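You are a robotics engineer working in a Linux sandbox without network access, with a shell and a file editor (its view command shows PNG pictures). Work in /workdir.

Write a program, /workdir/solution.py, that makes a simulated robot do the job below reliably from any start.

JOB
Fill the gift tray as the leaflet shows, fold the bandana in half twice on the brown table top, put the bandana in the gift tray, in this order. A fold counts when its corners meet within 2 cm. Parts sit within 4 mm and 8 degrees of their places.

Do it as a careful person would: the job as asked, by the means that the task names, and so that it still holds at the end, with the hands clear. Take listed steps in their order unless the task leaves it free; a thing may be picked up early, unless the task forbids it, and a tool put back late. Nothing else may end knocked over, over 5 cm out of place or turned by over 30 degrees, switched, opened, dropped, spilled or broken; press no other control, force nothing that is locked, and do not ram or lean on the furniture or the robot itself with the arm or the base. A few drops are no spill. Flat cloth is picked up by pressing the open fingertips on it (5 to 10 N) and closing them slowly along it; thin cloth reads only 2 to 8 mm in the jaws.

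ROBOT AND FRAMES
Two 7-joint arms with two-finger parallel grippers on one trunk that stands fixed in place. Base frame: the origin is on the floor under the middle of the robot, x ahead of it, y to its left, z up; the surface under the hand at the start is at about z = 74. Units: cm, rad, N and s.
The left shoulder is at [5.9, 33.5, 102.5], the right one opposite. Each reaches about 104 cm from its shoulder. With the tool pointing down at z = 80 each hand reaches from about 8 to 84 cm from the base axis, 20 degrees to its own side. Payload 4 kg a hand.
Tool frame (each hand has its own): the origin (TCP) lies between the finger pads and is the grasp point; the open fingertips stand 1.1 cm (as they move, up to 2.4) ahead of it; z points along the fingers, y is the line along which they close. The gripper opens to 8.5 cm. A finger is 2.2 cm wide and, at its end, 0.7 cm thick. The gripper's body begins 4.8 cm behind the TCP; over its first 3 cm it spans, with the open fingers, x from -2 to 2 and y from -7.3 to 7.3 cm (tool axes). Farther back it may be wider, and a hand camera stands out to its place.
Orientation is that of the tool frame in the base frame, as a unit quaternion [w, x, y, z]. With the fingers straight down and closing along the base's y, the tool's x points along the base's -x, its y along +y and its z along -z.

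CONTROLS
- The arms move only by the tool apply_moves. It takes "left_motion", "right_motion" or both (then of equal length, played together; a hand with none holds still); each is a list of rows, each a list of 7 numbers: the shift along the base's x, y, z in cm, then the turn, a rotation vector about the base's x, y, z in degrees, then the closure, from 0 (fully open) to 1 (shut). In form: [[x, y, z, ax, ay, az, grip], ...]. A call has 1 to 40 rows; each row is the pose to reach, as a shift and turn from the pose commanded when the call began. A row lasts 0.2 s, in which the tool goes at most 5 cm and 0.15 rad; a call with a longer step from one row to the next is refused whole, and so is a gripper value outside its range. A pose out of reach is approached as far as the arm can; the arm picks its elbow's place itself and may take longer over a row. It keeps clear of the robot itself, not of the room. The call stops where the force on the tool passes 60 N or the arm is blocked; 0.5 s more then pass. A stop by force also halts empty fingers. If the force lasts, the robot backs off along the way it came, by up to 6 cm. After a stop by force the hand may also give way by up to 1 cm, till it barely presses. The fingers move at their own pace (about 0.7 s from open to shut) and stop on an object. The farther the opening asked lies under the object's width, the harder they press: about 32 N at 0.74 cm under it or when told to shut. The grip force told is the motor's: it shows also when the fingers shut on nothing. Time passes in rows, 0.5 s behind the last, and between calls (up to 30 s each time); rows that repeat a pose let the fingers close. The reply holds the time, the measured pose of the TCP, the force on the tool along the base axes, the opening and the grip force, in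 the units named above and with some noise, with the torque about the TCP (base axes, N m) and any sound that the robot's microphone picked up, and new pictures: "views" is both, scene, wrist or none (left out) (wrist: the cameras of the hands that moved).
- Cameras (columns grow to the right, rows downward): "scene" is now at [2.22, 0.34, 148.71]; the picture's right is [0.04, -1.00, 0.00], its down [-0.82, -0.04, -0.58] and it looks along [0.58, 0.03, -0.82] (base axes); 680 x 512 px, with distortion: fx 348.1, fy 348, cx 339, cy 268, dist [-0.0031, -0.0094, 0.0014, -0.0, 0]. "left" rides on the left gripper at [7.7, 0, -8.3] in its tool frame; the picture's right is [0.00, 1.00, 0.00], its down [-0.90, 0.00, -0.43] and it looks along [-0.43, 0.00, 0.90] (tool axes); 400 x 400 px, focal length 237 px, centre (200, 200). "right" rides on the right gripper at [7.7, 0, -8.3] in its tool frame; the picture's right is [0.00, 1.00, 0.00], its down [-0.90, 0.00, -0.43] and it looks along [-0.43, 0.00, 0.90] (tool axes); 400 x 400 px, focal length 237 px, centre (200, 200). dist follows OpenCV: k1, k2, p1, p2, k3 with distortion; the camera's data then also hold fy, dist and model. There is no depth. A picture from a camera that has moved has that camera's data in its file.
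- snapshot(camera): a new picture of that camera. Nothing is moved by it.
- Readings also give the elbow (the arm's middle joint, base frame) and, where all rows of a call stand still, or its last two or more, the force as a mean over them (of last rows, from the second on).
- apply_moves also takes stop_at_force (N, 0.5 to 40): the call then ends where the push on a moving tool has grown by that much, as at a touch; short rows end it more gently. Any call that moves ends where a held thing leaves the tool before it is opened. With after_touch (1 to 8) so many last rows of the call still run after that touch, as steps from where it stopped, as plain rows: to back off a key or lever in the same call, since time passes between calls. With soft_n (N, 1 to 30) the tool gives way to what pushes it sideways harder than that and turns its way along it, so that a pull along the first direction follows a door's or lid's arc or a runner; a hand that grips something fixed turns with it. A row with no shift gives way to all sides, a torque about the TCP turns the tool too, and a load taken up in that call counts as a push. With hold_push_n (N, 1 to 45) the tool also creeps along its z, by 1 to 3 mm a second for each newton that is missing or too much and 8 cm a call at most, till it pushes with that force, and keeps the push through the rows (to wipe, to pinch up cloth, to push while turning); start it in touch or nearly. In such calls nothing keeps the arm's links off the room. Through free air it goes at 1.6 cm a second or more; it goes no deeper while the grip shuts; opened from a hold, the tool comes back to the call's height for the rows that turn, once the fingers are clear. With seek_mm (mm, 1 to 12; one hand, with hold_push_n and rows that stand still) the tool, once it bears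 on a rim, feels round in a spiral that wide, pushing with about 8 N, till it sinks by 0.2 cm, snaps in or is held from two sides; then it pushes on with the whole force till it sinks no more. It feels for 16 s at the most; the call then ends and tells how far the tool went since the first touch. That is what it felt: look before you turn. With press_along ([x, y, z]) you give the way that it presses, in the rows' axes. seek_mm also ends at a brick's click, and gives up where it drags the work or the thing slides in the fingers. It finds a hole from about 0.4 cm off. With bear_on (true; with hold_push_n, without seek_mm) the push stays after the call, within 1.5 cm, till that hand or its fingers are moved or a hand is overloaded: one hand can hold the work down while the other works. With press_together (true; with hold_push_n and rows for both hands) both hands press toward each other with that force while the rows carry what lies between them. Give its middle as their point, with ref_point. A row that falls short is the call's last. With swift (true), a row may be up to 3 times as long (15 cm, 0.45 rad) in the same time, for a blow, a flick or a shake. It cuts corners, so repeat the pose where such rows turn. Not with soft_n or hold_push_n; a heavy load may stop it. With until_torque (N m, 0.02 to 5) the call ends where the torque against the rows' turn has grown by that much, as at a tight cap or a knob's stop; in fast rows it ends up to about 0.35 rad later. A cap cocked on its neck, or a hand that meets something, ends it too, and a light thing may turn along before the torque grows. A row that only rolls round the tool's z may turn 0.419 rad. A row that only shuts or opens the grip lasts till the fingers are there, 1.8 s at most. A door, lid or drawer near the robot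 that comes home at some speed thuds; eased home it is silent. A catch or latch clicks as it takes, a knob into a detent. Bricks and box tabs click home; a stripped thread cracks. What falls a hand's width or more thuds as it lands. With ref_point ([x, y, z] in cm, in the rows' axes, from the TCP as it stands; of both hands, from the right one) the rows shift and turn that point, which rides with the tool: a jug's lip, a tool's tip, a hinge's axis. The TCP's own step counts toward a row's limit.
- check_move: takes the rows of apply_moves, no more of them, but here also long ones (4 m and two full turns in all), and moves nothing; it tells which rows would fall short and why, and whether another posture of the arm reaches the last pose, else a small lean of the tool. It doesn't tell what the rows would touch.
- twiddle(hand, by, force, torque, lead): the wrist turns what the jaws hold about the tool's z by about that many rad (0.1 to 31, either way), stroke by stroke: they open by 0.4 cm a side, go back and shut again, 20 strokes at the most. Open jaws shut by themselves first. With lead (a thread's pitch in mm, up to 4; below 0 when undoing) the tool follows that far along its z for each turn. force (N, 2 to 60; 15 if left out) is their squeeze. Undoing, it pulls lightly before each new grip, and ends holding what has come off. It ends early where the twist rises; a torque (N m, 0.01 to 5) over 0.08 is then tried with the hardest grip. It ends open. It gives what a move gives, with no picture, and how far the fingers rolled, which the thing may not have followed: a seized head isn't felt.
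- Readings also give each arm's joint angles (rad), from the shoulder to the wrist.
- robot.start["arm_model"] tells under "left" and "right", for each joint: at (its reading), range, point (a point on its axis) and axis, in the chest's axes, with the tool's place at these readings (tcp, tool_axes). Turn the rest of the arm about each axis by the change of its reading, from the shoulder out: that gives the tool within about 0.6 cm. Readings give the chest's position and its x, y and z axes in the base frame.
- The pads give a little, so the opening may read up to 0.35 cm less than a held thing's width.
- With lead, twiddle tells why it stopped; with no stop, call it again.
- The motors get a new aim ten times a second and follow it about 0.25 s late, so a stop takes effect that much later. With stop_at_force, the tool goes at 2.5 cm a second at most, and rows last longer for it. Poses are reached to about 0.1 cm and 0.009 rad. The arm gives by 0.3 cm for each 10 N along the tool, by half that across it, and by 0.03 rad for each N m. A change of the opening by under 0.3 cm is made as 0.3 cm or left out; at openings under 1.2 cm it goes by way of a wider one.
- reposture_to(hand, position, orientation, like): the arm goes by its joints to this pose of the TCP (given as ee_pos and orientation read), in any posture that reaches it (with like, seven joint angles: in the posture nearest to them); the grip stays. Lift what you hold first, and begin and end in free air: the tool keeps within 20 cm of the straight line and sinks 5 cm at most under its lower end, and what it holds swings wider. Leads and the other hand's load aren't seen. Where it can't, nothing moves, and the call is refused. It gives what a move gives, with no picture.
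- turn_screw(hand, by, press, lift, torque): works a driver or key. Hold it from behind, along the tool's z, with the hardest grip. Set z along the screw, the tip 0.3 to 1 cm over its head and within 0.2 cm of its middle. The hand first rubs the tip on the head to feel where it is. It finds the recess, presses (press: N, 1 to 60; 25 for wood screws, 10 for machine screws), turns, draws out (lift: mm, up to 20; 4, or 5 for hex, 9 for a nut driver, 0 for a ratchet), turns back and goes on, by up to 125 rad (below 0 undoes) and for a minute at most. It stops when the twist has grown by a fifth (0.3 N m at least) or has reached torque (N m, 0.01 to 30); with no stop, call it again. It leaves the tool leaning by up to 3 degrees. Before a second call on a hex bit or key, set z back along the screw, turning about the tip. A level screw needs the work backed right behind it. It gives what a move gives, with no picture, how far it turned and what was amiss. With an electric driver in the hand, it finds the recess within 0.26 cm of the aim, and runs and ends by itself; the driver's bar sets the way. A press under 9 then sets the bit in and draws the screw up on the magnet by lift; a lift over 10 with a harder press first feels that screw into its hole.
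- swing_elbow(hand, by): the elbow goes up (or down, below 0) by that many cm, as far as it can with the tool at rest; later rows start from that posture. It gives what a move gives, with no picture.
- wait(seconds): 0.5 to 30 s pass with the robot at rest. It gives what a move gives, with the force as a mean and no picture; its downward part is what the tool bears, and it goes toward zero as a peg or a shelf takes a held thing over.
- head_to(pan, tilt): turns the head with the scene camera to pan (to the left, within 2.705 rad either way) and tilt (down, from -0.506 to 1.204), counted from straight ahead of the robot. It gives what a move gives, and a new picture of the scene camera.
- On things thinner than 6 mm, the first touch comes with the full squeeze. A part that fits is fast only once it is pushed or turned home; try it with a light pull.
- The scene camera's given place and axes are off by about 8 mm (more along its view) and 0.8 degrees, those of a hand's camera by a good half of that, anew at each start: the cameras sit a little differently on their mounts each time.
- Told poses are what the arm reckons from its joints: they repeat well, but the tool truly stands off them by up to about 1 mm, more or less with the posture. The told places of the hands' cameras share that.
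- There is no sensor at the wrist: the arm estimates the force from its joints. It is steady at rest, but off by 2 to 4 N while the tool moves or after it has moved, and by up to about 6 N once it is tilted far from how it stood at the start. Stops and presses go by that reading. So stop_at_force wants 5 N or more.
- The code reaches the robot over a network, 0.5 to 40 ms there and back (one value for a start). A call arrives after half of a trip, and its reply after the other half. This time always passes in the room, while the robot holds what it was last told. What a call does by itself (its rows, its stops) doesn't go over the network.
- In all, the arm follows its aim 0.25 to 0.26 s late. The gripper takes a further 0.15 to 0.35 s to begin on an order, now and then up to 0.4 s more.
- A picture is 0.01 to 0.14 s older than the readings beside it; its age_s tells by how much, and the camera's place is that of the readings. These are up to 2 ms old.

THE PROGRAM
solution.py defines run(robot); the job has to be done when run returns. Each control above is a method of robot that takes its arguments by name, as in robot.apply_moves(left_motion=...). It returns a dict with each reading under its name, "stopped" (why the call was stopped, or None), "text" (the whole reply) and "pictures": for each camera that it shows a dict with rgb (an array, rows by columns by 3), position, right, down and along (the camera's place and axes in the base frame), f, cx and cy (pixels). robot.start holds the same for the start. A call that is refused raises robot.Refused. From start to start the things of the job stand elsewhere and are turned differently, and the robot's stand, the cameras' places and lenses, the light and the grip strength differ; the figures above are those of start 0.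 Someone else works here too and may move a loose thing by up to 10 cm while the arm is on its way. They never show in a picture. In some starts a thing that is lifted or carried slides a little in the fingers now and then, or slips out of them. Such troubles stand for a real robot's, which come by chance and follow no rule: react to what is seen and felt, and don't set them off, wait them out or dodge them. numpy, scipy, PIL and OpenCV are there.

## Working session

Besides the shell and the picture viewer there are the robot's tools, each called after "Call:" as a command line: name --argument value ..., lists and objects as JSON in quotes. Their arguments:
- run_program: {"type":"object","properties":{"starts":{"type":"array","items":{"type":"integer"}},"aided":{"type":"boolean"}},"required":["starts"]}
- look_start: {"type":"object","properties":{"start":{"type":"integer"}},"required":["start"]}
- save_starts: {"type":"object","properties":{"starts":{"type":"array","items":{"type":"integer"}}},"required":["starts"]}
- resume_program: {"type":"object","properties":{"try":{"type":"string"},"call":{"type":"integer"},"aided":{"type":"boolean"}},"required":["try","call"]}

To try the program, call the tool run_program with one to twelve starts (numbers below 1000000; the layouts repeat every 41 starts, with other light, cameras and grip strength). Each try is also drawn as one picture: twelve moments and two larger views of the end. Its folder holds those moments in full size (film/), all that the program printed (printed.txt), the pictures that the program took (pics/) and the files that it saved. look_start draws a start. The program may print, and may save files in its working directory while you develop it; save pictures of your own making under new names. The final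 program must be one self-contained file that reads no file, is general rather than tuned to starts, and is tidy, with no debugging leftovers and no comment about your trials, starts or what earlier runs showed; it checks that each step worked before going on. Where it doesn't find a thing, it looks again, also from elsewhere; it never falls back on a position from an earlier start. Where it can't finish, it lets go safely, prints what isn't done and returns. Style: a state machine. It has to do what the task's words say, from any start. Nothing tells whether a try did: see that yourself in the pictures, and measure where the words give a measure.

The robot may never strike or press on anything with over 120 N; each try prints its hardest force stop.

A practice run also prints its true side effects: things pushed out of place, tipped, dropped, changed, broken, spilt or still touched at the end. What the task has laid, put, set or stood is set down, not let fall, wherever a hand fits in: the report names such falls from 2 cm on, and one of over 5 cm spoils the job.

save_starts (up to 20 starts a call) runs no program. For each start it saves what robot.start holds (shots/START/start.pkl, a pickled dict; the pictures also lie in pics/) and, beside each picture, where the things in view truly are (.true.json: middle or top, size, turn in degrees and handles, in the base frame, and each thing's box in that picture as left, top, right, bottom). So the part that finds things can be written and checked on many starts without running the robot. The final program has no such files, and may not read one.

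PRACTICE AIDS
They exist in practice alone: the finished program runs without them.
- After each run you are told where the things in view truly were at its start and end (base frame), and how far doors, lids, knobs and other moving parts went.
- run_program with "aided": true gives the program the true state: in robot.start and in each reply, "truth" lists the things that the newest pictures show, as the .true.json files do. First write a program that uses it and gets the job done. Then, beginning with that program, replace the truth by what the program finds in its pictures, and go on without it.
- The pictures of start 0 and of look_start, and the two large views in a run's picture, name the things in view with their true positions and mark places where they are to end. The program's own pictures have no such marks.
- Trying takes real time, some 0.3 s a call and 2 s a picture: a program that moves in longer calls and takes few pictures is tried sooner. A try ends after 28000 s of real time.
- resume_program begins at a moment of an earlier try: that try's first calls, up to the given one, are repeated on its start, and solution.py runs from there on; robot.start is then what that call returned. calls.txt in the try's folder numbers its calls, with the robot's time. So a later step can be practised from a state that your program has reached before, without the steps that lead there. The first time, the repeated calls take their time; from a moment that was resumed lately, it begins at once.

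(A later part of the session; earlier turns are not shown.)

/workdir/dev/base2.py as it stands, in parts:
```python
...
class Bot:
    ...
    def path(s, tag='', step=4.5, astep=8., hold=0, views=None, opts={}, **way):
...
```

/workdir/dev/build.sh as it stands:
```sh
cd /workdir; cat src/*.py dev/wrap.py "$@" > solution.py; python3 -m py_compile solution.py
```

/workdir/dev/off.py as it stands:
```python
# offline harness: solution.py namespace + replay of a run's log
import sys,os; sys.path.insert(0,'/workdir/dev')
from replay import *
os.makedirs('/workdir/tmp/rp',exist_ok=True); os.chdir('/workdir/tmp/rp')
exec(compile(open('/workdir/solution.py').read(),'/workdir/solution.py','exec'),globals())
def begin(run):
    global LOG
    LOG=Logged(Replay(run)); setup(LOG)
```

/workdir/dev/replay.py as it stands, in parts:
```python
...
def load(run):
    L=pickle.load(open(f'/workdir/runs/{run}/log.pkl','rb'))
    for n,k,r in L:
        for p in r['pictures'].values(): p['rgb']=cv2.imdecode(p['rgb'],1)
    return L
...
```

View /workdir/tmp/m.png

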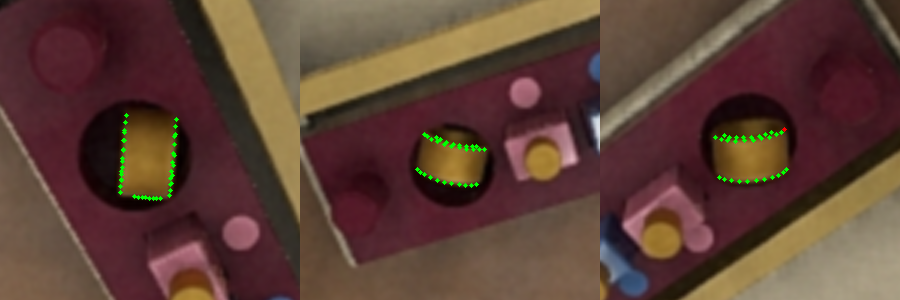

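```bash
cd /workdir && for d in runs/121* runs/112* runs/111*; do echo "== $d"; grep -E '^! (seen1|seen2|seenNone|hang|laid|END|undo|untidy|pinch at)' $d/calls.log | cut -c3-150; done 2>/dev/null | head -230
```

```text
== runs/121_start206
pinch at 16.5 16.7 -16.3 -16.3 in 1.3 1.4 1.2 1.2 tilt -0.08 w 0.24 0.28
hang pairs 0.6(0.6 0.2 0.1) 1.4(1.3 -0.2 0.4) top 91.8 0.24 0.28
laid pairs 0.4(0.4 0.0 0.2) 0.5(0.4 -0.1 0.2) top 76.2 0.24 0.28
seen1 pairs 0.4(0.4 0.0 0.2) 0.5(0.4 -0.1 0.2) top 75.0
pinch at -16.7 16.7 16.8 -16.7 in 2.7 2.6 2.7 2.8 tilt -0.02 w 0.4 0.36
hang 1.7 al 0.5 -0.3 -1.0 0.7 sd 0.2 0.2 -0.2 -0.2 top 93.0 0.4 0.36
laid 1.2 al 0.4 0.3 -0.8 0.2 sd 0.1 0.3 -0.2 -0.2 top 77.4 0.4 0.36
seen2 1.2 al 0.3 0.3 -0.8 0.2 sd 0.1 0.3 -0.2 -0.2 top 76.2
pinch at -12.5 -12.5 -11.4 -12.4 in -0.2 -0.2 -0.1 -0.3 tilt 0.23 w 0.64
hang 0.9 al 0.2 0.2 -0.6 0.2 sd 0.2 0.3 -0.3 -0.2 top 84.0 0.6
laid 0.5 al 0.1 -0.0 -0.1 0.0 sd 0.1 0.1 -0.0 -0.2 top 78.2 0.6
seen2 0.5 al 0.1 -0.1 -0.1 0.1 sd 0.1 0.1 -0.0 -0.2 top 77.1
seen2 0.5 al 0.1 -0.0 -0.1 0.0 sd 0.1 0.1 -0.0 -0.2 top 76.5 0.0
END insert -0.07 0.16 -0.00 | cloth 0.5 at -0.1 -0.0 top 76.5 real 1593
== runs/121_start207
pinch at 16.3 16.4 -16.6 -16.5 in 1.3 1.3 1.3 1.2 tilt -0.16 w 0.24 0.24
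hang pairs 1.0(0.9 0.1 0.3) 1.2(1.1 -0.2 0.5) top 91.9 0.24 0.24
laid pairs 0.4(0.3 0.1 0.2) 0.5(0.4 -0.1 0.2) top 76.2 0.24 0.24
seen1 pairs 0.4(0.3 0.1 0.2) 0.5(0.4 -0.1 0.2) top 75.0
pinch at -16.6 16.8 16.9 -16.7 in 2.7 2.7 2.9 2.9 tilt -0.29 w 0.36 0.36
hang 1.2 al 0.2 -0.0 -0.5 0.4 sd 0.2 0.2 -0.1 -0.3 z -0.1 -0.2 -0.2 0.6 top 92.8 0.36 0.36
laid 0.9 al 0.3 0.1 -0.5 0.2 sd 0.1 0.2 -0.1 -0.2 top 77.4 0.36 0.36
seen2 0.9 al 0.3 0.1 -0.5 0.2 sd 0.1 0.2 -0.1 -0.2 top 76.0
pinch at -12.3 -12.1 -11.5 -12.2 in 0.1 0.1 0.1 -0.0 tilt -0.23 w 0.65
hang 0.9 al 0.2 0.1 -0.5 0.2 sd 0.1 0.2 -0.2 -0.1 top 84.0 0.6
laid 0.5 al 0.0 -0.1 0.0 0.0 sd 0.0 0.1 -0.1 -0.1 top 78.0 0.6
seen2 0.5 al 0.1 -0.1 0.0 0.0 sd 0.0 0.1 -0.1 -0.1 top 77.1
seen2 0.5 al 0.1 -0.1 -0.0 0.1 sd 0.0 0.1 -0.1 -0.1 top 76.5 0.0
END insert 0.19 0.12 -0.00 pot -0.17 0.01 -0.00 silver ring -0.17 0.08 0.00 | cloth 0.5 at -0.1 -0.3 top 76.5 real 1075
== runs/121_start212
END divider -32.75 -3.21 -0.40 insert -28.96 -15.15 -0.40 yellow 18.07 -12.23 -2.60 green 2.04 19.89 -2.60 blue 7.14 -14.59 -2.60 pink 0.65 -10.61 -
== runs/121_start213
pinch at 16.2 16.5 -16.5 -16.5 in 1.4 1.4 1.3 1.3 tilt 0.08 w 0.26 0.26
hang pairs 0.4(0.3 0.1 0.2) 1.4(1.3 -0.3 0.4) top 91.9 0.26 0.26
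laid pairs 0.4(0.3 0.0 0.2) 0.4(0.3 -0.2 0.2) top 76.1 0.26 0.26
seen1 pairs 0.4(0.3 -0.1 0.2) 0.4(0.3 -0.2 0.2) top 75.0
pinch at -16.8 16.6 16.8 -16.7 in 2.9 2.5 2.6 3.0 tilt 0.27 w 0.38 0.32
hang 2.9 al 0.3 -0.2 -0.8 0.8 sd 1.3 -0.9 -1.4 0.9 z 0.1 -0.3 -0.1 0.5 top 92.7 0.35 0.32
laid 2.6 al 0.3 0.1 -0.8 0.4 sd 1.1 -0.8 -1.1 0.7 top 77.3 0.38 0.32
seenNone 2.6 al 0.3 0.1 -0.7 0.2 sd 1.2 -0.7 -1.2 0.8 top 76.6
untidy [16.31 17.   17.37 18.48]
pinch at -12.5 -12.3 -11.5 -12.4 in -0.8 -0.7 -0.6 -0.7 tilt 0.24 w 0.35
hang 1.9 al -0.1 0.8 -0.2 -0.4 sd 0.9 -0.6 -1.0 0.6 top 83.9 0.35
laid 2.0 al -0.6 0.8 0.4 -0.7 sd 0.8 -0.6 -0.8 0.5 top 78.1 0.35
seen2 2.0 al -0.6 0.8 0.4 -0.7 sd 0.8 -0.6 -0.8 0.5 top 76.9
seen2 2.0 al -0.6 0.8 0.4 -0.7 sd 0.8 -0.6 -0.8 0.5 top 76.5 0.0
END insert 0.04 -0.02 -0.00 yellow -0.14 0.07 -0.00 pot -0.13 -0.08 -0.00 silver ring -0.16 -0.16 0.00 | cloth 2.1 at -0.4 0.4 top 76.5 real 1084
== runs/121_start229
END divider -18.97 18.45 -1.60 insert -20.78 10.04 -0.40 yellow 28.75 1.19 -77.90 green 6.58 -3.63 -2.60 blue -2.74 -3.61 -2.60 pink 5.72 -3.59 -2.6
== runs/121_start230
pinch at 16.3 16.4 -16.5 -16.4 in 1.4 1.4 1.3 1.2 tilt -0.24 w 0.24 0.24
hang pairs 1.0(0.9 -0.2 0.4) 1.1(1.0 0.2 0.4) top 91.9 0.24 0.24
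laid pairs 0.5(0.4 -0.1 0.3) 0.5(0.5 0.1 0.2) top 76.2 0.24 0.24
seen1 pairs 0.4(0.3 -0.1 0.3) 0.4(0.4 0.0 0.2) top 75.2
pinch at -16.6 16.8 16.9 -16.6 in 2.5 2.8 3.0 2.5 tilt -0.02 w 0.36 0.33
hang 1.7 al 0.2 0.0 -0.9 0.7 sd 0.3 0.1 -0.2 -0.3 z 0.0 -0.2 -0.2 0.4 top 92.7 0.36 0.27
laid 0.9 al 0.2 0.0 -0.5 0.2 sd 0.1 0.2 -0.1 -0.3 top 77.5 0.36 0.27
seen2 0.9 al 0.2 0.0 -0.5 0.2 sd 0.1 0.2 -0.1 -0.3 top 76.2
pinch at -11.8 -11.6 -11.1 -11.8 in -0.7 -0.7 -0.7 -0.8 tilt 0.05 w 0.63
hang 0.7 al 0.1 0.1 -0.4 0.1 sd 0.2 0.1 -0.3 -0.1 top 84.0 0.6
laid 0.5 al 0.1 -0.1 -0.0 0.1 sd 0.2 0.0 -0.2 -0.1 top 78.2 0.6
seen2 0.5 al 0.1 -0.1 -0.0 0.1 sd 0.2 0.0 -0.2 -0.1 top 77.2
seen2 0.5 al 0.0 -0.1 0.0 0.0 sd 0.2 0.0 -0.2 -0.0 top 76.5 0.0
END insert 0.04 0.10 -0.00 | cloth 0.5 at -0.1 0.4 top 76.5 real 1169
== runs/121_start232
END insert -0.16 0.13 -0.00 pink 0.94 0.10 0.30 pot 14.73 -29.36 -2.60 gold ring 11.94 -36.88 -4.20 silver ring -13.74 -54.20 -5.70 | cloth 46.1 at 
== runs/121_start237
pinch at 16.2 16.3 -16.6 -16.5 in 1.2 1.4 1.4 1.1 tilt 0.01 w 0.24 0.24
hang pairs 0.8(0.8 0.1 0.1) 1.7(1.6 -0.2 0.5) top 91.8 0.24 0.24
laid pairs 0.3(0.3 -0.1 0.1) 0.5(0.4 0.1 0.2) top 76.2 0.24 0.24
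seen1 pairs 0.4(0.4 -0.1 0.1) 0.5(0.4 0.1 0.2) top 75.0
pinch at -16.5 16.8 16.9 -16.6 in 2.6 2.7 2.8 2.7 tilt 0.04 w 0.35 0.41
hang 1.3 al 0.1 -0.1 -0.6 0.6 sd 0.0 0.2 -0.1 -0.2 top 92.9 0.35 0.41
laid 0.8 al 0.2 0.1 -0.5 0.1 sd -0.1 0.3 -0.1 -0.2 top 77.5 0.35 0.41
seen2 0.8 al 0.2 0.1 -0.5 0.1 sd -0.1 0.3 -0.1 -0.2 top 75.9
pinch at -12.1 -11.9 -11.4 -12.0 in -0.5 -0.5 -0.5 -0.5 tilt -0.46 w 0.68
hang 0.7 al 0.2 0.1 -0.4 0.1 sd 0.1 0.2 -0.2 -0.0 top 83.9 0.68
laid 0.5 al 0.1 0.0 -0.0 -0.1 sd 0.0 0.0 -0.1 0.1 top 78.2 0.68
seen2 0.5 al 0.1 -0.0 -0.1 -0.0 sd 0.1 0.1 -0.2 0.0 top 77.2
seen2 0.5 al 0.1 0.0 -0.1 -0.1 sd 0.1 0.1 -0.2 0.0 top 76.5 0.0
END divider 0.00 -0.18 -0.00 insert 0.19 0.14 -0.00 | cloth 0.5 at -0.0 0.0 top 76.5 real 1104
== runs/112_start10
pinch at 16.4 16.6 -16.3 -16.4 in 1.4 1.5 1.2 1.2 tilt 0.01 w 0.23 0.23
hang pairs 1.0(0.9 0.1 0.3) 1.6(1.5 -0.2 0.5) top 91.8 0.23 0.23
laid pairs 0.4(0.3 -0.1 0.2) 0.5(0.5 -0.1 0.1) top 76.2 0.23 0.23
seen1 pairs 0.5(0.4 -0.2 0.2) 0.5(0.5 -0.1 0.1) top 75.1
pinch at -16.7 16.8 17.0 -16.6 in 2.7 2.8 2.9 3.0 tilt 0.08 w 0.42 0.3
undo [0.42, 0.3]
seen1 pairs 0.4(0.3 -0.1 0.2) 0.5(0.3 -0.3 0.2) top 75.9
pinch at -16.6 16.8 16.9 -16.3 in 3.1 2.7 2.8 3.3 tilt 0.01 w 0.34 0.34
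undo [0.34, 0.34]
seen1 pairs 0.4(0.3 0.0 0.2) 0.7(0.5 -0.4 0.2) top 75.4
pinch at -16.5 16.8 16.8 -16.1 in 2.8 2.8 2.9 3.1 tilt -0.31 w 0.34 0.3
undo [0.34, 0.3]
seen1 pairs 0.4(0.3 0.0 0.2) 0.8(0.5 -0.6 0.2) top 75.2
pinch at -16.5 16.9 16.9 -15.9 in 2.9 2.9 3.0 2.9 tilt -0.01 w 0.42 0.3
undo [0.42, 0.3]
seen1 pairs 0.4(0.3 0.1 0.2) 0.7(0.5 -0.5 0.2) top 75.2
pinch at -16.6 16.8 16.8 -16.0 in 2.7 2.7 2.7 2.7 tilt -0.14 w 0.42 0.3
hang 1.8 al 0.5 -0.5 -0.9 0.8 sd 0.1 0.2 -0.2 -0.2 z -0.0 -0.2 -0.1 0.4 top 93.2 0.34 0.3
laid 1.1 al 0.4 0.1 -0.6 0.2 sd 0.1 0.2 -0.2 -0.1 top 77.4 0.42 0.3
seen2 1.1 al 0.4 0.2 -0.7 0.1 sd 0.1 0.2 -0.2 -0.1 top 75.9
pinch at -11.7 -11.5 -10.7 -11.5 in -0.4 -0.3 -0.4 -0.4 tilt -0.11 w 0.57
hang 1.0 al 0.2 0.2 -0.5 0.1 sd 0.2 0.2 -0.3 -0.0 top 84.0 0.49
laid 0.7 al 0.2 0.1 -0.3 -0.1 sd 0.2 0.1 -0.3 0.0 top 78.4 0.49
seen2 0.7 al 0.2 0.1 -0.3 -0.0 sd 0.3 0.0 -0.3 -0.0 top 78.2
seen2 0.8 al 0.1 0.0 -0.3 0.2 sd 0.2 0.1 -0.3 0.0 top 77.3 0.0
END insert 0.18 -0.08 -0.00 | cloth 0.8 at -0.3 0.1 top 77.3 real 1420
== runs/112_start11
pinch at 16.2 16.3 -16.7 -16.7 in 1.3 1.3 1.4 1.3 tilt 0.08 w 0.24 0.27
hang pairs 0.6(0.6 0.1 0.2) 1.7(1.6 -0.2 0.4) top 91.8 0.24 0.27
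laid pairs 0.4(0.3 -0.2 0.2) 0.5(0.4 -0.1 0.2) top 76.2 0.24 0.27
seen1 pairs 0.4(0.4 0.0 0.2) 0.5(0.4 -0.2 0.2) top 75.1
pinch at -16.5 16.8 17.0 -16.5 in 2.5 2.9 3.0 2.6 tilt -0.02 w 0.41 0.35
hang 1.8 al 0.0 -0.2 -0.8 0.9 sd 0.3 0.2 -0.2 -0.3 z -0.1 -0.3 -0.1 0.6 top 92.7 0.35 0.35
laid 1.0 al 0.4 -0.0 -0.5 0.2 sd 0.1 0.3 -0.2 -0.1 top 77.4 0.35 0.35
seen2 0.9 al 0.3 0.0 -0.5 0.2 sd 0.1 0.2 -0.2 -0.2 top 76.1
pinch at -12.2 -11.9 -11.4 -12.1 in -0.3 -0.2 -0.1 -0.3 tilt 0.23 w 0.73
hang 1.0 al 0.4 0.1 -0.5 0.1 sd 0.1 0.2 -0.3 -0.1 top 83.8 0.68
laid 0.6 al 0.2 0.0 -0.2 -0.0 sd 0.1 0.1 -0.2 0.0 top 77.9 0.68
seen2 0.5 al 0.2 0.0 -0.2 -0.1 sd 0.2 0.1 -0.2 -0.1 top 77.8
seen2 0.5 al 0.2 0.0 -0.2 -0.1 sd 0.2 0.1 -0.2 -0.1 top 76.7 0.0
END divider 0.11 -0.13 -0.00 insert -0.07 0.15 -0.00 blue 0.12 -0.10 -0.00 | cloth 0.5 at -0.1 0.1 top 76.7 real 1036
== runs/112_start12
pinch at 16.2 16.5 -16.4 -16.5 in 1.3 1.4 1.2 1.2 tilt 0.00 w 0.25 0.25
hang pairs 0.7(0.7 0.1 0.0) 1.5(1.5 -0.2 0.2) top 92.0 0.25 0.25
laid pairs 0.5(0.3 -0.2 0.3) 0.5(0.5 0.0 0.1) top 76.1 0.25 0.25
seen1 pairs 0.5(0.5 0.0 0.1) 0.6(0.4 -0.3 0.3) top 75.3
pinch at -16.7 16.6 16.9 -16.7 in 2.5 2.6 2.9 2.6 tilt -0.15 w 0.36 0.28
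hang 2.1 al 0.6 -0.4 -1.1 0.9 sd 0.3 0.0 -0.3 -0.1 z 0.0 -0.3 -0.2 0.4 top 92.8 0.36 0.28
laid 1.2 al 0.4 0.1 -0.7 0.3 sd 0.2 0.3 -0.3 -0.1 top 77.4 0.36 0.28
seen2 1.2 al 0.4 0.0 -0.7 0.3 sd 0.2 0.2 -0.3 -0.2 top 76.2
pinch at -12.0 -11.6 -10.9 -11.9 in -0.2 -0.1 0.0 -0.2 tilt -0.34 w 0.45
hang 1.1 al 0.4 0.0 -0.6 0.2 sd 0.2 0.1 -0.3 -0.0 top 84.0 0.45
laid 0.7 al 0.2 -0.1 -0.2 0.1 sd 0.2 -0.1 -0.2 0.1 top 78.1 0.45
seen2 0.7 al 0.2 -0.1 -0.2 0.1 sd 0.2 -0.1 -0.2 0.1 top 77.2
seen2 0.7 al 0.2 -0.1 -0.3 0.2 sd 0.2 -0.1 -0.2 0.1 top 76.5 0.0
END divider 0.16 -0.07 -0.00 insert 0.23 0.02 -0.00 | cloth 0.7 at 0.1 0.4 top 76.5 real 958
== runs/112_start13
pinch at 16.3 16.4 -16.6 -16.5 in 1.3 1.5 1.4 1.2 tilt 0.00 w 0.2 0.2
hang pairs 0.9(0.9 0.0 0.0) 1.9(1.9 -0.3 0.2) top 92.0 0.2 0.2
laid pairs 0.5(0.3 -0.3 0.3) 0.6(0.6 -0.1 0.1) top 76.1 0.2 0.23
seen1 pairs 0.5(0.3 -0.3 0.3) 0.6(0.6 -0.1 0.1) top 75.3
pinch at -16.6 16.7 17.0 -16.5 in 2.7 2.6 2.8 2.9 tilt 0.06 w 0.36 0.36
hang 1.6 al 0.3 0.1 -0.9 0.5 sd 0.2 0.0 -0.2 -0.1 z 0.0 -0.2 -0.3 0.4 top 92.8 0.36 0.33
laid 0.8 al 0.3 -0.0 -0.4 0.2 sd 0.2 0.2 -0.2 -0.1 top 77.5 0.36 0.36
seen2 0.8 al 0.3 -0.1 -0.4 0.2 sd 0.2 0.1 -0.2 -0.2 top 76.0
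pinch at -12.1 -11.7 -11.4 -12.0 in -0.2 -0.2 -0.2 -0.2 tilt 0.11 w 0.69
hang 0.8 al 0.3 -0.0 -0.4 0.1 sd 0.2 0.1 -0.3 -0.0 top 83.8 0.69
laid 0.5 al 0.0 -0.0 -0.0 0.0 sd 0.1 -0.0 -0.1 0.0 top 78.0 0.69
seen2 0.5 al 0.1 -0.1 -0.1 0.0 sd 0.1 -0.0 -0.1 0.0 top 77.2
seen2 0.5 al 0.0 -0.1 -0.0 0.1 sd 0.2 0.0 -0.2 -0.0 top 76.6 0.0
END divider 0.06 -0.16 -0.00 insert 0.08 0.06 -0.00 | cloth 0.5 at -0.0 -0.1 top 76.6 real 929
== runs/112_start15
pinch at 16.2 16.3 -16.6 -16.5 in 1.3 1.3 1.4 1.1 tilt -0.00 w 0.2 0.2
hang pairs 1.0(1.0 0.1 0.3) 1.1(1.0 -0.2 0.5) top 91.8 0.2 0.2
laid pairs 0.5(0.3 -0.2 0.3) 0.6(0.6 0.0 0.1) top 76.1 0.2 0.2
seen1 pairs 0.5(0.3 -0.2 0.3) 0.6(0.6 0.0 0.1) top 75.3
pinch at -16.7 16.7 16.9 -16.7 in 2.6 2.8 2.9 2.8 tilt -0.18 w 0.36 0.36
hang 2.1 al 0.7 -0.4 -1.2 0.9 sd 0.1 0.1 -0.1 -0.2 top 93.0 0.36 0.32
laid 0.9 al 0.3 0.1 -0.5 0.2 sd 0.2 0.2 -0.2 -0.1 top 77.6 0.36 0.32
seen2 1.0 al 0.3 0.0 -0.6 0.2 sd 0.2 0.2 -0.3 -0.1 top 76.1
pinch at -12.4 -12.1 -11.4 -12.3 in 0.3 0.3 0.4 0.2 tilt 0.35 w 0.6
hang 1.0 al 0.3 0.1 -0.6 0.2 sd 0.2 0.1 -0.2 -0.0 top 83.8 0.52
laid 0.7 al 0.2 0.1 -0.3 0.0 sd 0.2 0.1 -0.3 -0.0 top 77.9 0.52
seen2 0.7 al 0.2 0.1 -0.3 0.0 sd 0.2 0.1 -0.3 -0.0 top 77.8
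seen2 0.6 al 0.2 0.1 -0.3 0.0 sd 0.2 0.1 -0.3 0.0 top 77.0 0.0
END insert 0.11 0.10 -0.00 gold ring -0.16 0.01 0.00 | cloth 0.7 at 0.1 0.1 top 77.0 real 1010
== runs/112_start16
END insert 0.15 0.02 -0.00 yellow 22.88 -52.95 -4.30 green 28.96 -43.66 -2.60 blue 19.86 -51.08 -2.60 pink 1.68 -58.40 -4.30 pot 5.71 -29.62 -2.60 g
== runs/111_start111
pinch at 16.6 16.7 -16.3 -16.2 in 1.4 1.4 1.2 1.1 tilt -0.09 w 0.24 0.29
hang pairs 0.9(0.9 0.2 0.2) 1.1(1.0 -0.3 0.4) top 91.8 0.24 0.29
laid pairs 0.5(0.3 -0.2 0.3) 0.5(0.5 0.0 0.1) top 76.1 0.24 0.29
seen1 pairs 0.4(0.3 -0.1 0.3) 0.5(0.5 0.0 0.1) top 75.3
pinch at -16.7 16.7 16.8 -16.7 in 2.6 2.8 2.8 2.7 tilt -0.24 w 0.4 0.32
hang 1.7 al 0.5 -0.2 -1.0 0.6 sd 0.3 -0.1 -0.2 -0.1 top 92.6 0.4 0.32
laid 0.8 al 0.2 -0.1 -0.4 0.2 sd 0.2 0.1 -0.1 -0.1 top 77.4 0.4 0.32
seen2 0.8 al 0.3 -0.0 -0.4 0.2 sd 0.1 0.0 -0.1 -0.1 top 75.9
pinch at -12.0 -11.7 -11.3 -11.9 in -0.6 -0.5 -0.5 -0.7 tilt 0.00 w 0.61
hang 0.8 al 0.2 0.0 -0.4 0.2 sd 0.2 0.0 -0.1 -0.0 top 84.0 0.61
laid 0.5 al 0.1 -0.1 0.0 0.0 sd 0.2 -0.1 -0.2 0.0 top 78.1 0.61
seen2 0.5 al 0.1 -0.1 0.0 0.0 sd 0.2 -0.1 -0.2 0.0 top 77.2
seen2 0.5 al 0.1 -0.1 -0.1 0.1 sd 0.2 -0.1 -0.2 0.0 top 76.5 0.0
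END divider 0.13 -0.19 -0.00 insert 0.02 0.13 -0.00 yellow 0.05 -0.16 -0.00 green 0.09 -0.13 -0.00 | cloth 0.5 at 0.1 0.6 top 76.5 real 1001
== runs/111_start41
pinch at 16.2 16.2 -16.7 -16.6 in 1.2 1.2 1.3 1.3 tilt -0.25 w 0.24 0.24
hang pairs 0.9(0.9 0.2 0.2) 1.6(1.5 -0.3 0.4) top 91.8 0.24 0.24
laid pairs 0.4(0.3 -0.1 0.2) 0.5(0.4 -0.1 0.2) top 76.1 0.24 0.24
seen1 pairs 0.4(0.3 -0.1 0.2) 0.4(0.4 0.0 0.2) top 75.1
pinch at -16.6 16.8 16.9 -16.6 in 2.7 2.7 2.8 2.9 tilt -0.12 w 0.36 0.36
hang 1.4 al 0.2 0.1 -0.7 0.5 sd 0.2 0.0 -0.1 -0.2 z -0.1 -0.2 -0.2 0.5 top 92.7 0.36 0.36
laid 0.9 al 0.3 0.0 -0.5 0.2 sd 0.1 0.1 -0.1 -0.2 top 77.5 0.36 0.36
seen2 0.9 al 0.3 0.0 -0.5 0.2 sd 0.1 0.1 -0.1 -0.2 top 76.1
pinch at -12.4 -12.1 -11.6 -12.3 in -0.3 -0.2 -0.2 -0.3 tilt 0.00 w 0.68
hang 0.8 al 0.2 0.0 -0.4 0.2 sd 0.2 0.1 -0.2 -0.1 top 83.8 0.64
laid 0.5 al 0.1 -0.1 -0.1 0.0 sd 0.1 0.1 -0.1 -0.1 top 77.9 0.64
seen2 0.5 al 0.1 -0.1 -0.1 0.0 sd 0.1 0.1 -0.1 -0.1 top 77.1
seen2 0.5 al 0.1 -0.1 -0.1 0.0 sd 0.1 0.1 -0.1 -0.1 top 76.7 0.0
END divider -0.00 -0.18 -0.00 insert 0.03 0.08 -0.00 yellow 0.10 0.12 -0.00 | cloth 0.5 at -0.1 -0.3 top 76.7 real 952
== runs/111_start74
pinch at 16.4 16.4 -16.5 -16.4 in 1.4 1.4 1.3 1.3 tilt 0.00 w 0.22 0.22
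undo [0.22, 0.22]
pinch at 16.1 16.3 -16.6 -16.4 in 2.6 2.5 2.6 2.6 tilt 0.01 w 0.25 0.25
hang pairs 1.0(0.7 -0.5 0.6) 1.2(1.1 0.0 0.4) top 91.8 0.25 0.25
laid pairs 0.4(0.3 -0.2 0.1) 0.4(0.4 0.0 0.2) top 77.4 0.25 0.25
seen1 pairs 0.4(0.4 0.0 0.2) 0.5(0.4 -0.2 0.1) top 74.9
pinch at -16.8 16.6 16.8 -16.8 in 2.7 2.7 2.9 3.0 tilt 0.18 w 0.36 0.36
hang 0.9 al 0.2 -0.0 -0.4 0.2 sd 0.3 0.2 -0.2 -0.2 z -0.0 -0.2 -0.1 0.5 top 92.7 0.36 0.32
laid 0.7 al 0.2 0.0 -0.4 0.1 sd 0.1 0.2 -0.1 -0.2 top 77.4 0.36 0.36
seen2 0.7 al 0.2 0.0 -0.4 0.1 sd 0.1 0.2 -0.1 -0.3 top 75.8
pinch at -12.2 -12.0 -11.6 -12.1 in -0.9 -0.8 -0.7 -0.8 tilt 0.10 w 0.65
hang 0.7 al 0.1 0.3 -0.2 -0.1 sd 0.0 0.2 -0.1 -0.1 top 83.9 0.61
laid 0.6 al -0.2 0.2 0.2 -0.1 sd -0.0 0.2 0.0 -0.1 top 78.2 0.61
seen2 0.6 al -0.3 0.2 0.2 -0.1 sd -0.1 0.2 0.0 -0.1 top 77.2
seen2 0.6 al -0.2 0.2 0.2 -0.1 sd -0.1 0.2 -0.0 -0.1 top 76.5 0.0
END divider 0.07 -0.14 -0.00 insert 0.29 0.17 -0.00 | cloth 0.6 at -0.2 0.1 top 76.5 real 927
== runs/111_start99
pinch at 16.2 16.4 -16.5 -16.4 in 1.2 1.5 1.3 1.2 tilt -0.01 w 0.19 0.24
undo [0.19, 0.24]
pinch at 16.5 16.4 -16.3 -16.6 in 2.6 2.7 2.5 2.7 tilt 0.24 w 0.24 0.24
undo [0.24, 0.24]
pinch at 16.6 16.7 -16.5 -16.5 in 1.5 1.6 1.3 1.4 tilt 0.24 w 0.24 0.24
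undo [0.24, 0.24]
pinch at 16.6 16.2 -16.0 -16.6 in 2.8 2.5 2.2 2.6 tilt 0.00 w 0.24 0.24
undo [0.24, 0.24]
pinch at 16.6 16.7 -16.5 -16.5 in 1.5 1.4 1.4 1.4 tilt -0.08 w 0.24 0.24
hang pairs 1.1(1.0 0.1 0.5) 1.6(1.5 -0.1 0.6) top 91.7 0.24 0.24
laid pairs 0.4(0.3 -0.2 0.2) 0.4(0.4 0.0 0.2) top 76.2 0.24 0.24
```

```bash
cd /workdir && cat tmp/c1.py tmp/c2.py; sed -n '/STATE fold_again/,/STATE turn_tray/p' runs/121_start213/calls.log | cut -c1-260
```

```text
import sys,re,glob,io,contextlib; sys.path.insert(0,'/workdir/dev'); sys.path.insert(0,'/workdir/tmp')
from off import *
from t6 import *
ims=[]
for d in sorted(glob.glob('/workdir/runs/1[012]*/calls.log')):
    run=d.split('/')[-2]; lines=open(d).read().split('\n'); L=None; on=False
    for k,l in enumerate(lines):
        if l.startswith('STATE'): on='fold_again' in l
        if on and l.startswith('! crease'): take=[float(x) for x in re.findall(r'\[([^\]]*)\]',l)[2].split()]; place=float(re.findall(r'\[([^\]]*)\]',l)[1].split()[0])
        if on and l.startswith('! pinch at'):
            if L is None: L=load(run); S=pickle.load(open(f'/workdir/runs/{run}/states.pkl','rb'))
            i=int(lines[k-1].split()[0]); st=S[max(q for q in S if q<=i)]; v=view(L,i,st); line=frame(take[0],take[1],74.2,take[2])
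            with contextlib.redirect_stdout(io.StringIO()) as b: symmetry(v,line@frame(0,place,.2))
            xs=np.arange(1.5,8.1,.5); ys=np.arange(-12,-4,.05); E=[]
            for side in (1,-1):
                pts=line([[(side*x,y,.3) for y in ys] for x in xs]); m=v.sample(v.project(pts),v.cloth().astype(np.float32))>.5; E.append(np.where(v.inside(v.project(pts[:,len(ys)//2])),ys[m.argmax(1)],np.nan))
            res=[x for x in lines[k+1:k+24] if x.startswith(('! seen','! undo'))][:1]
            print(run,i,b.getvalue()[6:-1],np.round(E[0]-E[1],2)[:11:2],l[l.index(' w '):],res[0][2:60] if res else '')
            im=cv2.resize(np.clip(v.rgb,0,255).astype(np.uint8)[150:330,:,::-1],None,fx=1,fy=1).copy(); cv2.putText(im,run[4:]+' %d'%i,(5,15),0,.5,(255,255,255),1); ims.append(im)
while len(ims)%4: ims.append(ims[0]*0)
cv2.imwrite('/workdir/tmp/m.png',np.vstack([np.hstack(ims[i:i+4]) for i in range(0,len(ims),4)][-9:]))
import sys,re,glob,io,contextlib; sys.path.insert(0,'/workdir/dev'); sys.path.insert(0,'/workdir/tmp')
from off import *
from t6 import *
for run in sys.argv[1:]:
    d=f'/workdir/runs/{run}/calls.log'; lines=open(d).read().split('\n'); L=load(run); S=pickle.load(open(f'/workdir/runs/{run}/states.pkl','rb')); on=False; name=''
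    H={}
    for k,l in enumerate(lines):
        if l.startswith('STATE'): on='fold_again' in l; name=' '.join(l.split()[2:-1])
        if l.startswith('  held'):
            i=int([x for x in lines[k-2:k] if x[0].isdigit()][-1].split()[0]); st=S[max(q for q in S if q<=i)]
            try: H.setdefault(name,[]).append(view(L,i,st).tool.inv(tru(L,i,name)['centre'])[2])
            except Exception: pass
        if on and l.startswith('! crease'): take=[float(x) for x in re.findall(r'\[([^\]]*)\]',l)[2].split()]
        if on and ' snaps ' in l and 'take' in globals():
            i=int(l.split()[0]); c=np.array(tru(L,i,'bandana')['own_corners']); q=[r for _,_,r in L[:i+1] if 'left_ee_pos' in r][-1]
            p=np.array(q['left_ee_pos']); f=frame(p[0],p[1],74,take[2]); print(i,*f.inv(c),tru(L,i,'bandana')['top_z'])
    print(run,{k:round(np.ptp(v),2) for k,v in H.items()}); del take
STATE fold_again None 0
  dots 18 [-0.07  0.31 -0.23  0.47] [33.27 16.71]
209 check t0.0 r653  
  check every row is in reach
! crease 4.7 [ 4.76  0.   -1.  ] [-4.96 25.    1.  ] [ 60.95   4.1  270.48] [ 52.     8.   270.48]
210 apply t353.0 r657  l[20] [ 26.02  68.02 100.03] F[0.2, -0.8, -0.8] w2.43 g0.0 q[0.9 1.2 0.3] r[20] [54.02 -2.94 90.18] F[1.0, -0.5, 1.2] w5.6 g0.1 q[-0.5  1.   1.5] 
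211 apply t358.5 r662  l[25] [65.65  4.04 81.12] F[0.0, 0.2, 0.5] w6.11 g0.0 q[ 0.3  1.2 -0.3] r[25] [55.26  4.03 81.32] F[-1.1, -1.0, 1.9] w6.02 g0.1 q[-0.5  0.8  1.6] 
212 snaps t0.0 r663 camera=right 
  unmoved 2740 0.9092551575172254
213 apply t359.8 r665  l[3] [65.72  4.21 76.82] F[1.7, 0.2, -0.2] w6.11 g0.2 q[ 0.3  1.2 -0.3] r[3] [55.2   4.05 77.24] F[0.3, -0.3, 1.8] w6.02 g0.0 q[-0.4  0.7  1.4] 
214 snaps t0.0 r665 camera=right 
215 apply t374.7 r718  l[17] [65.7   4.16 76.96] F[0.9, -0.1, 0.4] w0.38 g31.9 q[ 0.3  1.2 -0.3] r[17] [54.95  4.03 77.15] F[-0.5, -1.2, 1.3] w0.32 g32.1 q[-0.4  0.7  1.4] 
216 snaps t0.0 r719 camera=right 
! pinch at -16.8 16.6 16.8 -16.7 in 2.9 2.5 2.6 3.0 tilt 0.27 w 0.38 0.32
217 apply t376.1 r724  l[4] [65.73  4.19 80.11] F[0.4, -0.1, 0.8] w0.38 g31.7 q[ 0.3  1.2 -0.3] r[4] [54.95  4.03 80.39] F[0.1, -0.9, 1.3] w0.32 g32.3 q[-0.5  0.7  1.5] 
  low [0.38, 0.32]
218 apply t381.4 r744  l[24] [56.59 27.55 92.45] F[0.1, -1.0, 0.0] w0.35 g31.9 q[ 0.3  1.3 -0.5] r[24] [45.8  27.71 92.71] F[0.4, -0.7, -0.1] w0.32 g31.4 q[-0.5  0.6  1.2] 
219 snaps t0.0 r746 camera=scene 
! hang 2.9 al 0.3 -0.2 -0.8 0.8 sd 1.3 -0.9 -1.4 0.9 z 0.1 -0.3 -0.1 0.5 top 92.7 0.35 0.32
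220 apply t385.8 r767  l[18] [56.79  6.77 77.09] F[-1.5, -0.3, 1.0] w0.38 g31.7 q[ 0.2  1.4 -0.7] r[18] [46.05  6.84 77.38] F[-0.4, 1.3, 2.2] w0.32 g31.8 q[-0.6  0.6 -0. ] 
221 snaps t0.0 r768 camera=right 
! laid 2.6 al 0.3 0.1 -0.8 0.4 sd 1.1 -0.8 -1.1 0.7 top 77.3 0.38 0.32
222 apply t387.1 r774  l[1] [56.79  6.88 77.76] F[0.3, -0.7, 0.8] w2.4 g0.0 q[ 0.2  1.4 -0.7] r[1] [46.06  6.88 77.91] F[0.1, 0.5, -0.1] w2.43 g0.1 q[-0.6  0.5 -0. ] 
223 apply t390.9 r780  l[7] [56.77  6.   89.48] F[0.0, 0.3, -0.2] w2.4 g0.0 q[ 0.   1.2 -0.5] r[7] [45.99  5.88 89.66] F[-0.6, -0.3, 1.5] w2.43 g0.1 q[ 1.1 -0.7 -0.3] 
224 apply t391.8 r781  l[2] [56.71  6.04 93.99] F[1.4, -2.1, 0.5] w2.4 g0.1 q[ 0.   1.3 -0.5] 
225 repos t394.8 r784 hand=lef[-0.41  0.34  0.87  1.72 -0.27  1.21  0.31] 
STATE check_bandana None 0
226 apply t395.6 r784  r[1] [45.97  5.79 94.02] F[0.3, 1.1, 0.5] w2.43 g0.1 q[ 1.2 -0.8 -0.4] 
227 repos t406.8 r794 hand=rig[-0.39  0.34  0.89  1.72 -0.28  1.22  0.32] 
228 apply t411.8 r800  r[21] [51.98 14.08 98.02] F[-0.9, -0.1, 2.3] w2.43 g0.1 q[-0.1  1.7  0.8] 
229 snaps t0.0 r800 camera=right 
  outline True 290 [42.43 20.93 44.8   4.09 61.11  4.41 60.9  21.78]
  sides [16.31 17.   17.37 18.48] 290.3022064280185
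230 snaps t0.0 r801 camera=right 
! seenNone 2.6 al 0.3 0.1 -0.7 0.2 sd 1.2 -0.7 -1.2 0.8 top 76.6
the bandana does not lie neatly
! untidy [16.31 17.   17.37 18.48]
STATE turn_tray None 0
```

```bash
cd /workdir && python3 tmp/c1.py 2>&1 | cut -c1-170; cat > tmp/c3.py <<'E'
import sys; sys.path.insert(0,'/workdir/tmp')
from t6 import *
def im(L,i): 
    r=L[i][2]; return np.clip(np.asarray(r['pictures'][L[i][1]['camera']]['rgb']),0,255).astype(np.uint8)[:,:,::-1]
rows=[]
for run,ids in (('121_start213',(214,216,221,229)),):
    L=load(run); rows.append(np.hstack([cv2.resize(im(L,i),(700,700),interpolation=cv2.INTER_CUBIC) for i in ids[:2]])); rows.append(np.hstack([cv2.resize(im(L,i),(700,700),interpolation=cv2.INTER_CUBIC) for i in ids[2:]]))
cv2.imwrite('/workdir/tmp/m2.png',np.vstack(rows))
E
python3 tmp/c3.py
```

```text
110_start103 258 -0.3 -0.12 1.00 [-0.1   0.05 -0.15 -0.15 -0.1  -0.1 ]  w 0.37 0.37 
110_start47 249 -0.2 -0.12 0.99 [ 0.    0.1  -0.55 -0.35 -0.3  -0.3 ]  w 0.68 0.32 
111_start111 230 1.4 0.16 0.98 [0.35 0.1  1.2  0.55 0.65 0.6 ]  w 0.4 0.32 
111_start41 236 -1.0 -0.12 1.00 [-0.25 -0.1  -0.25 -0.2  -0.2  -0.25]  w 0.36 0.36 
111_start74 225 -0.6 0.00 0.99 [-0.15 -0.3  -0.25 -0.3  -0.4  -0.45]  w 0.36 0.36 seen2 0.7 al 0.2 0.0 -0.4 0.1 sd 0.1 0.2 -0.1 -0.3 top 75.
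111_start99 290 -1.0 -0.24 0.86 [-1.35 -1.6  -2.4  -2.5  -3.25 -2.5 ]  w 0.35 0.32 undo [0.35, 0.32]
111_start99 309 -2.6 -0.28 0.95 [-1.6  -1.05 -2.3  -1.25 -0.95 -0.65]  w 0.35 0.32 undo [0.35, 0.32]
111_start99 328 -2.4 -0.32 0.48 [-0.7   0.   -1.35 -1.4  -1.75 -2.1 ]  w 0.4 0.32 undo [0.4, 0.32]
111_start99 347 -2.2 -0.04 0.99 [-1.05 -0.3  -1.4  -0.7  -0.65 -0.6 ]  w 0.4 0.32 undo [0.4, 0.32]
111_start99 366 -1.0 -0.08 0.98 [-0.35  0.25 -0.85 -0.25 -0.3  -0.3 ]  w 0.35 0.67 seen2 0.7 al 0.3 0.1 -0.4 0.1 sd -0.0 0.2 -0.0 -0.1 top 76
112_start10 219 -1.6 -1.24 0.58 [-2.3  -2.55 -3.5  -3.45 -3.2  -2.65]  w 0.42 0.3 undo [0.42, 0.3]
112_start10 239 -3.4 -0.04 0.98 [-0.95 -0.75 -1.55 -1.25 -1.2  -1.35]  w 0.34 0.34 undo [0.34, 0.34]
112_start10 258 -4.8 1.16 0.66 [-1.5  -1.9  -2.35 -2.2  -2.25 -2.2 ]  w 0.34 0.3 undo [0.34, 0.3]
112_start10 277 -2.1 0.00 0.99 [-1.55 -1.4  -2.   -1.65 -1.7  -1.6 ]  w 0.42 0.3 undo [0.42, 0.3]
112_start10 297 2.9 -1.20 0.52 [-1.7  -2.   -2.9  -3.15 -3.2  -3.  ]  w 0.42 0.3 seen2 1.1 al 0.4 0.2 -0.7 0.1 sd 0.1 0.2 -0.2 -0.1 top 75.
112_start11 263 1.1 0.00 0.99 [0.2  0.4  0.25 0.35 0.35 0.45]  w 0.41 0.35 seen2 0.9 al 0.3 0.0 -0.5 0.2 sd 0.1 0.2 -0.2 -0.2 top 76.
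112_start12 204 0.3 0.08 0.99 [-0.15  0.15  0.1   0.   -0.1  -0.2 ]  w 0.36 0.28 
112_start13 234 -0.5 0.00 0.99 [ 0.    0.2  -0.55 -0.3  -0.4  -0.5 ]  w 0.36 0.36 seen2 0.8 al 0.3 -0.1 -0.4 0.2 sd 0.2 0.1 -0.2 -0.2 top 76
112_start15 203 0.3 0.00 0.99 [0.05 0.35 0.2  0.25 0.1  0.05]  w 0.36 0.36 
121_start206 412 -0.2 0.08 0.99 [-0.3   0.   -0.05  0.    0.    0.05]  w 0.4 0.36 seen2 1.2 al 0.3 0.3 -0.8 0.2 sd 0.1 0.3 -0.2 -0.2 top 76.
121_start207 225 0.2 0.00 0.99 [-0.1   0.1   0.2   0.25  0.35  0.4 ]  w 0.36 0.36 seen2 0.9 al 0.3 0.1 -0.5 0.2 sd 0.1 0.2 -0.1 -0.2 top 76.
121_start213 216 -0.5 0.12 0.99 [-1.35 -1.15 -1.75 -1.3  -1.2  -1.2 ]  w 0.38 0.32 seenNone 2.6 al 0.3 0.1 -0.7 0.2 sd 1.2 -0.7 -1.2 0.8 top 
121_start230 264 0.8 -0.04 0.98 [0.1  0.3  0.3  0.3  0.25 0.2 ]  w 0.36 0.33 seen2 0.9 al 0.2 0.0 -0.5 0.2 sd 0.1 0.2 -0.1 -0.3 top 76.
121_start237 224 -0.2 -0.08 1.00 [0.2  0.6  0.1  0.1  0.05 0.1 ]  w 0.35 0.41 seen2 0.8 al 0.2 0.1 -0.5 0.1 sd -0.1 0.3 -0.1 -0.2 top 75
```

View /workdir/tmp/m2.png

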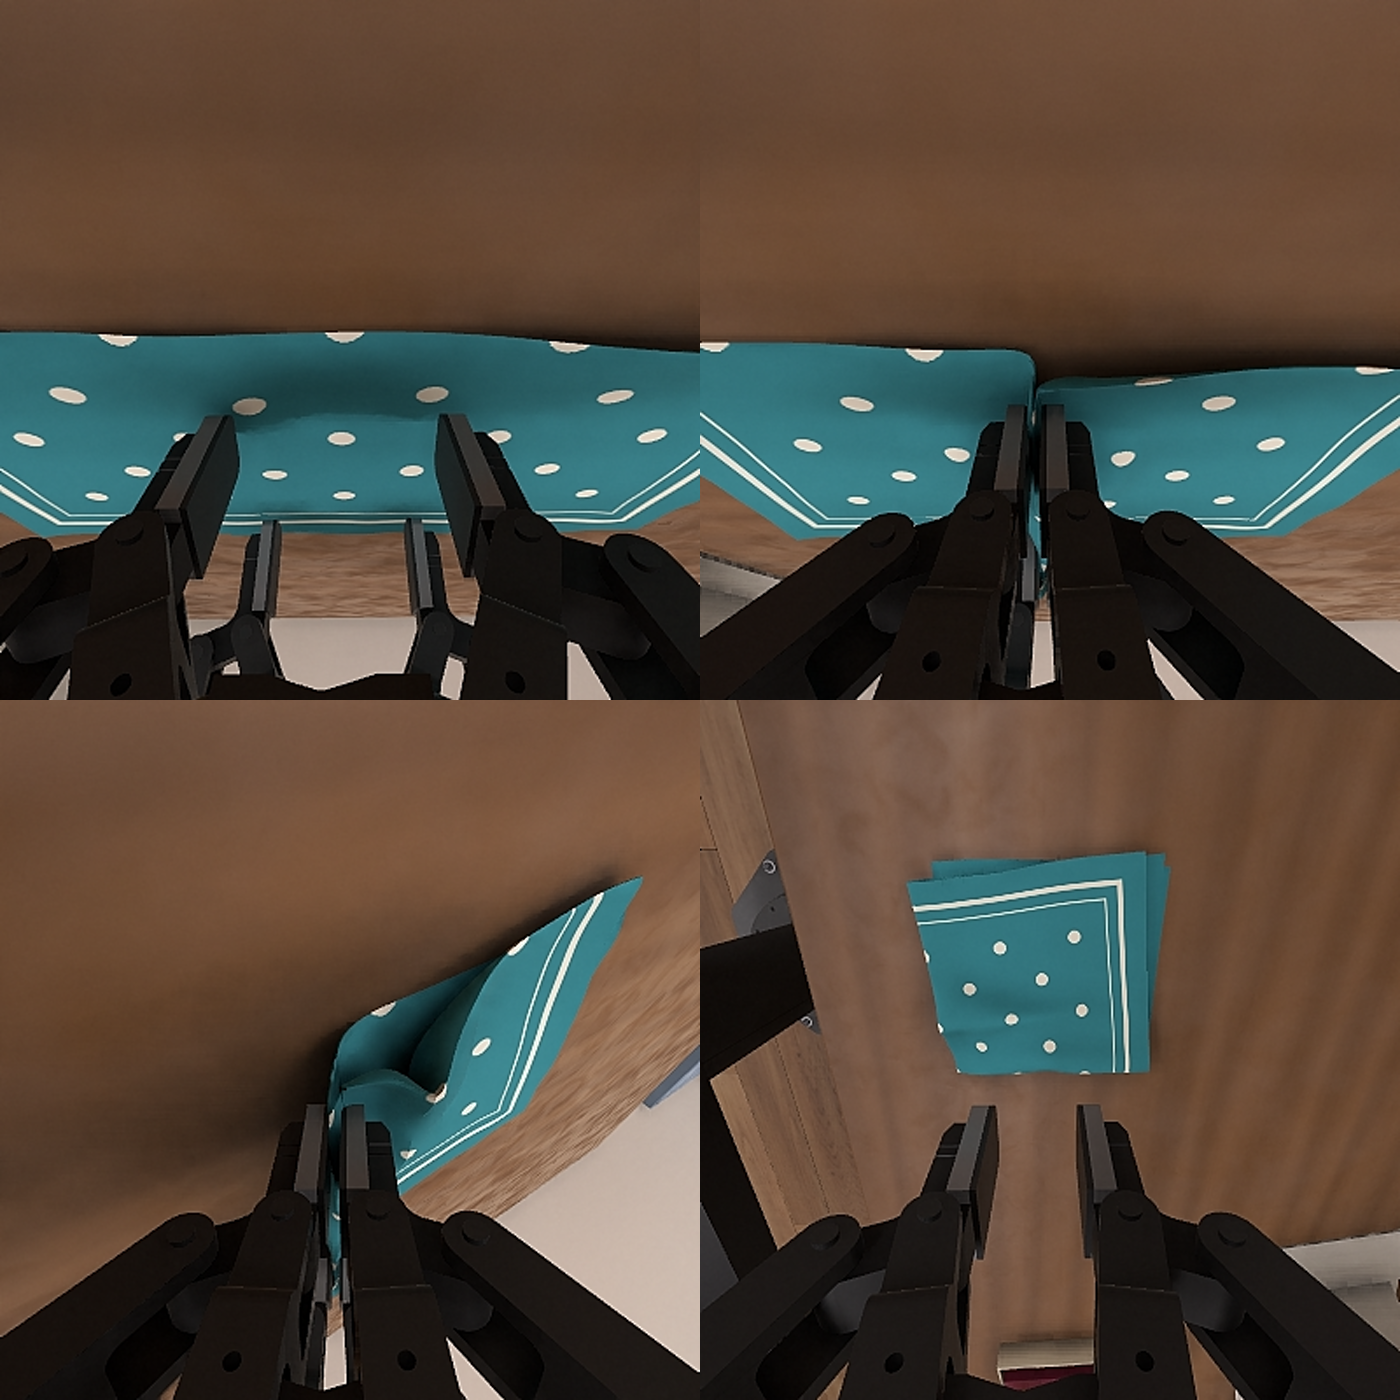

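View /workdir/tmp/m.png

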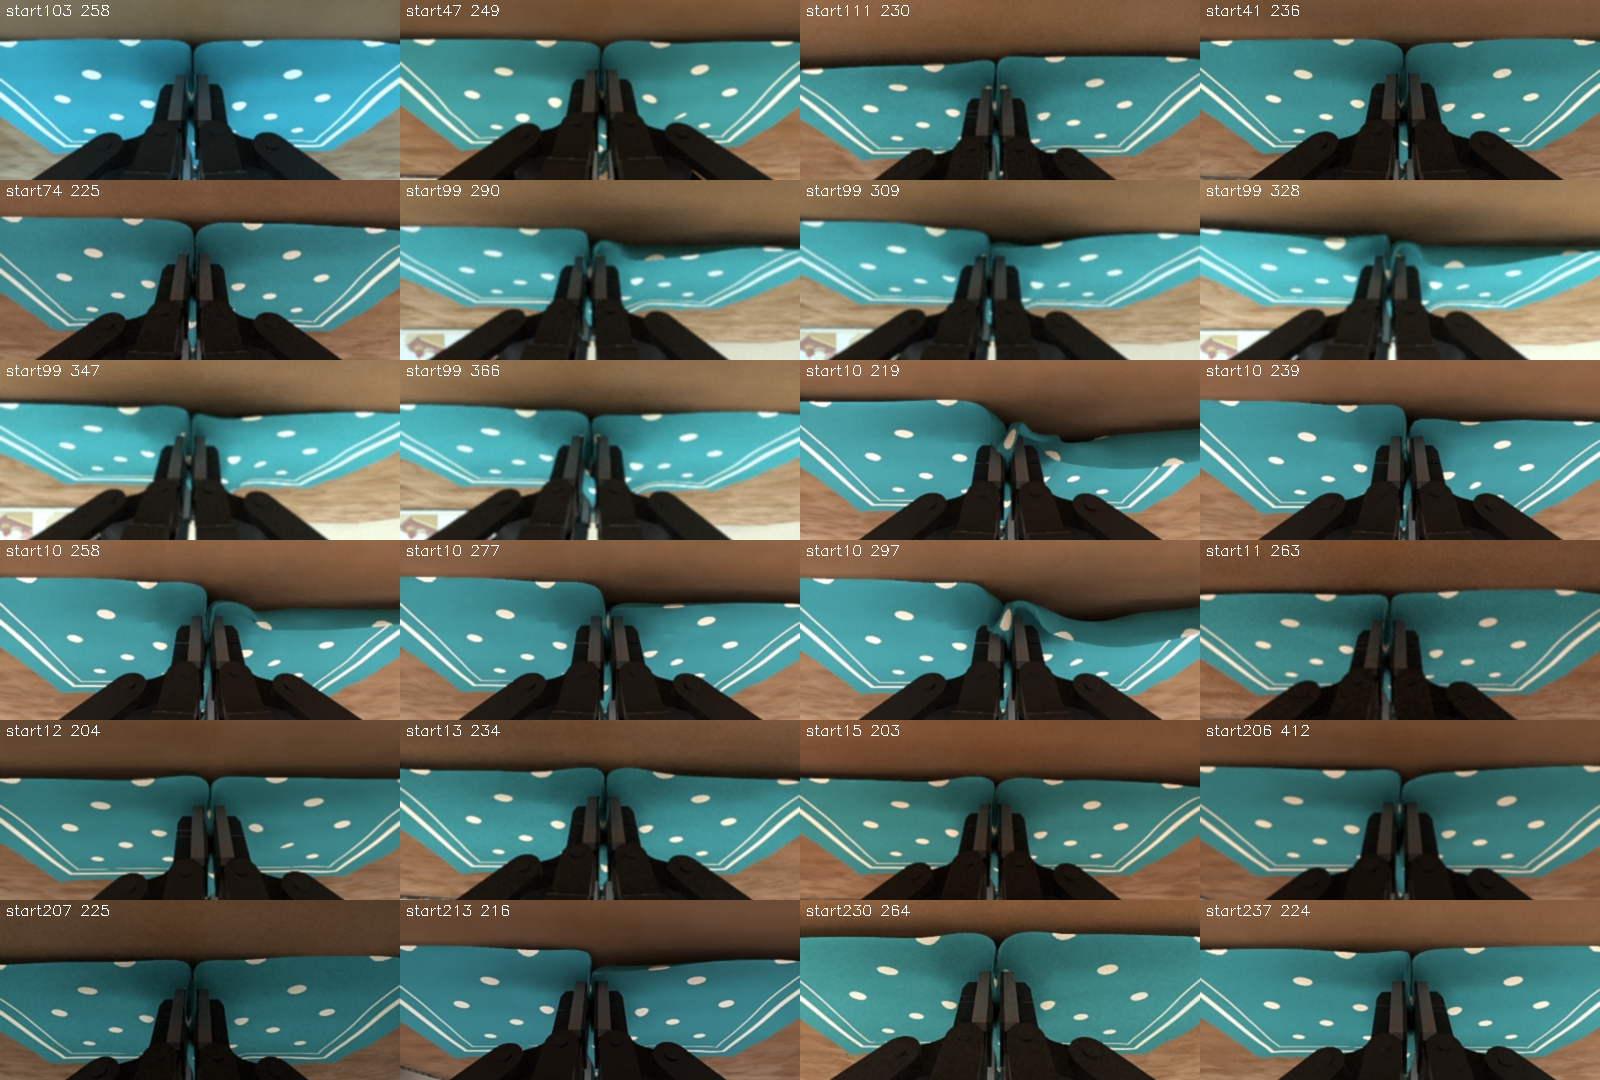

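```bash
cd /workdir && sh dev/build.sh
```

```text
(no output)
```

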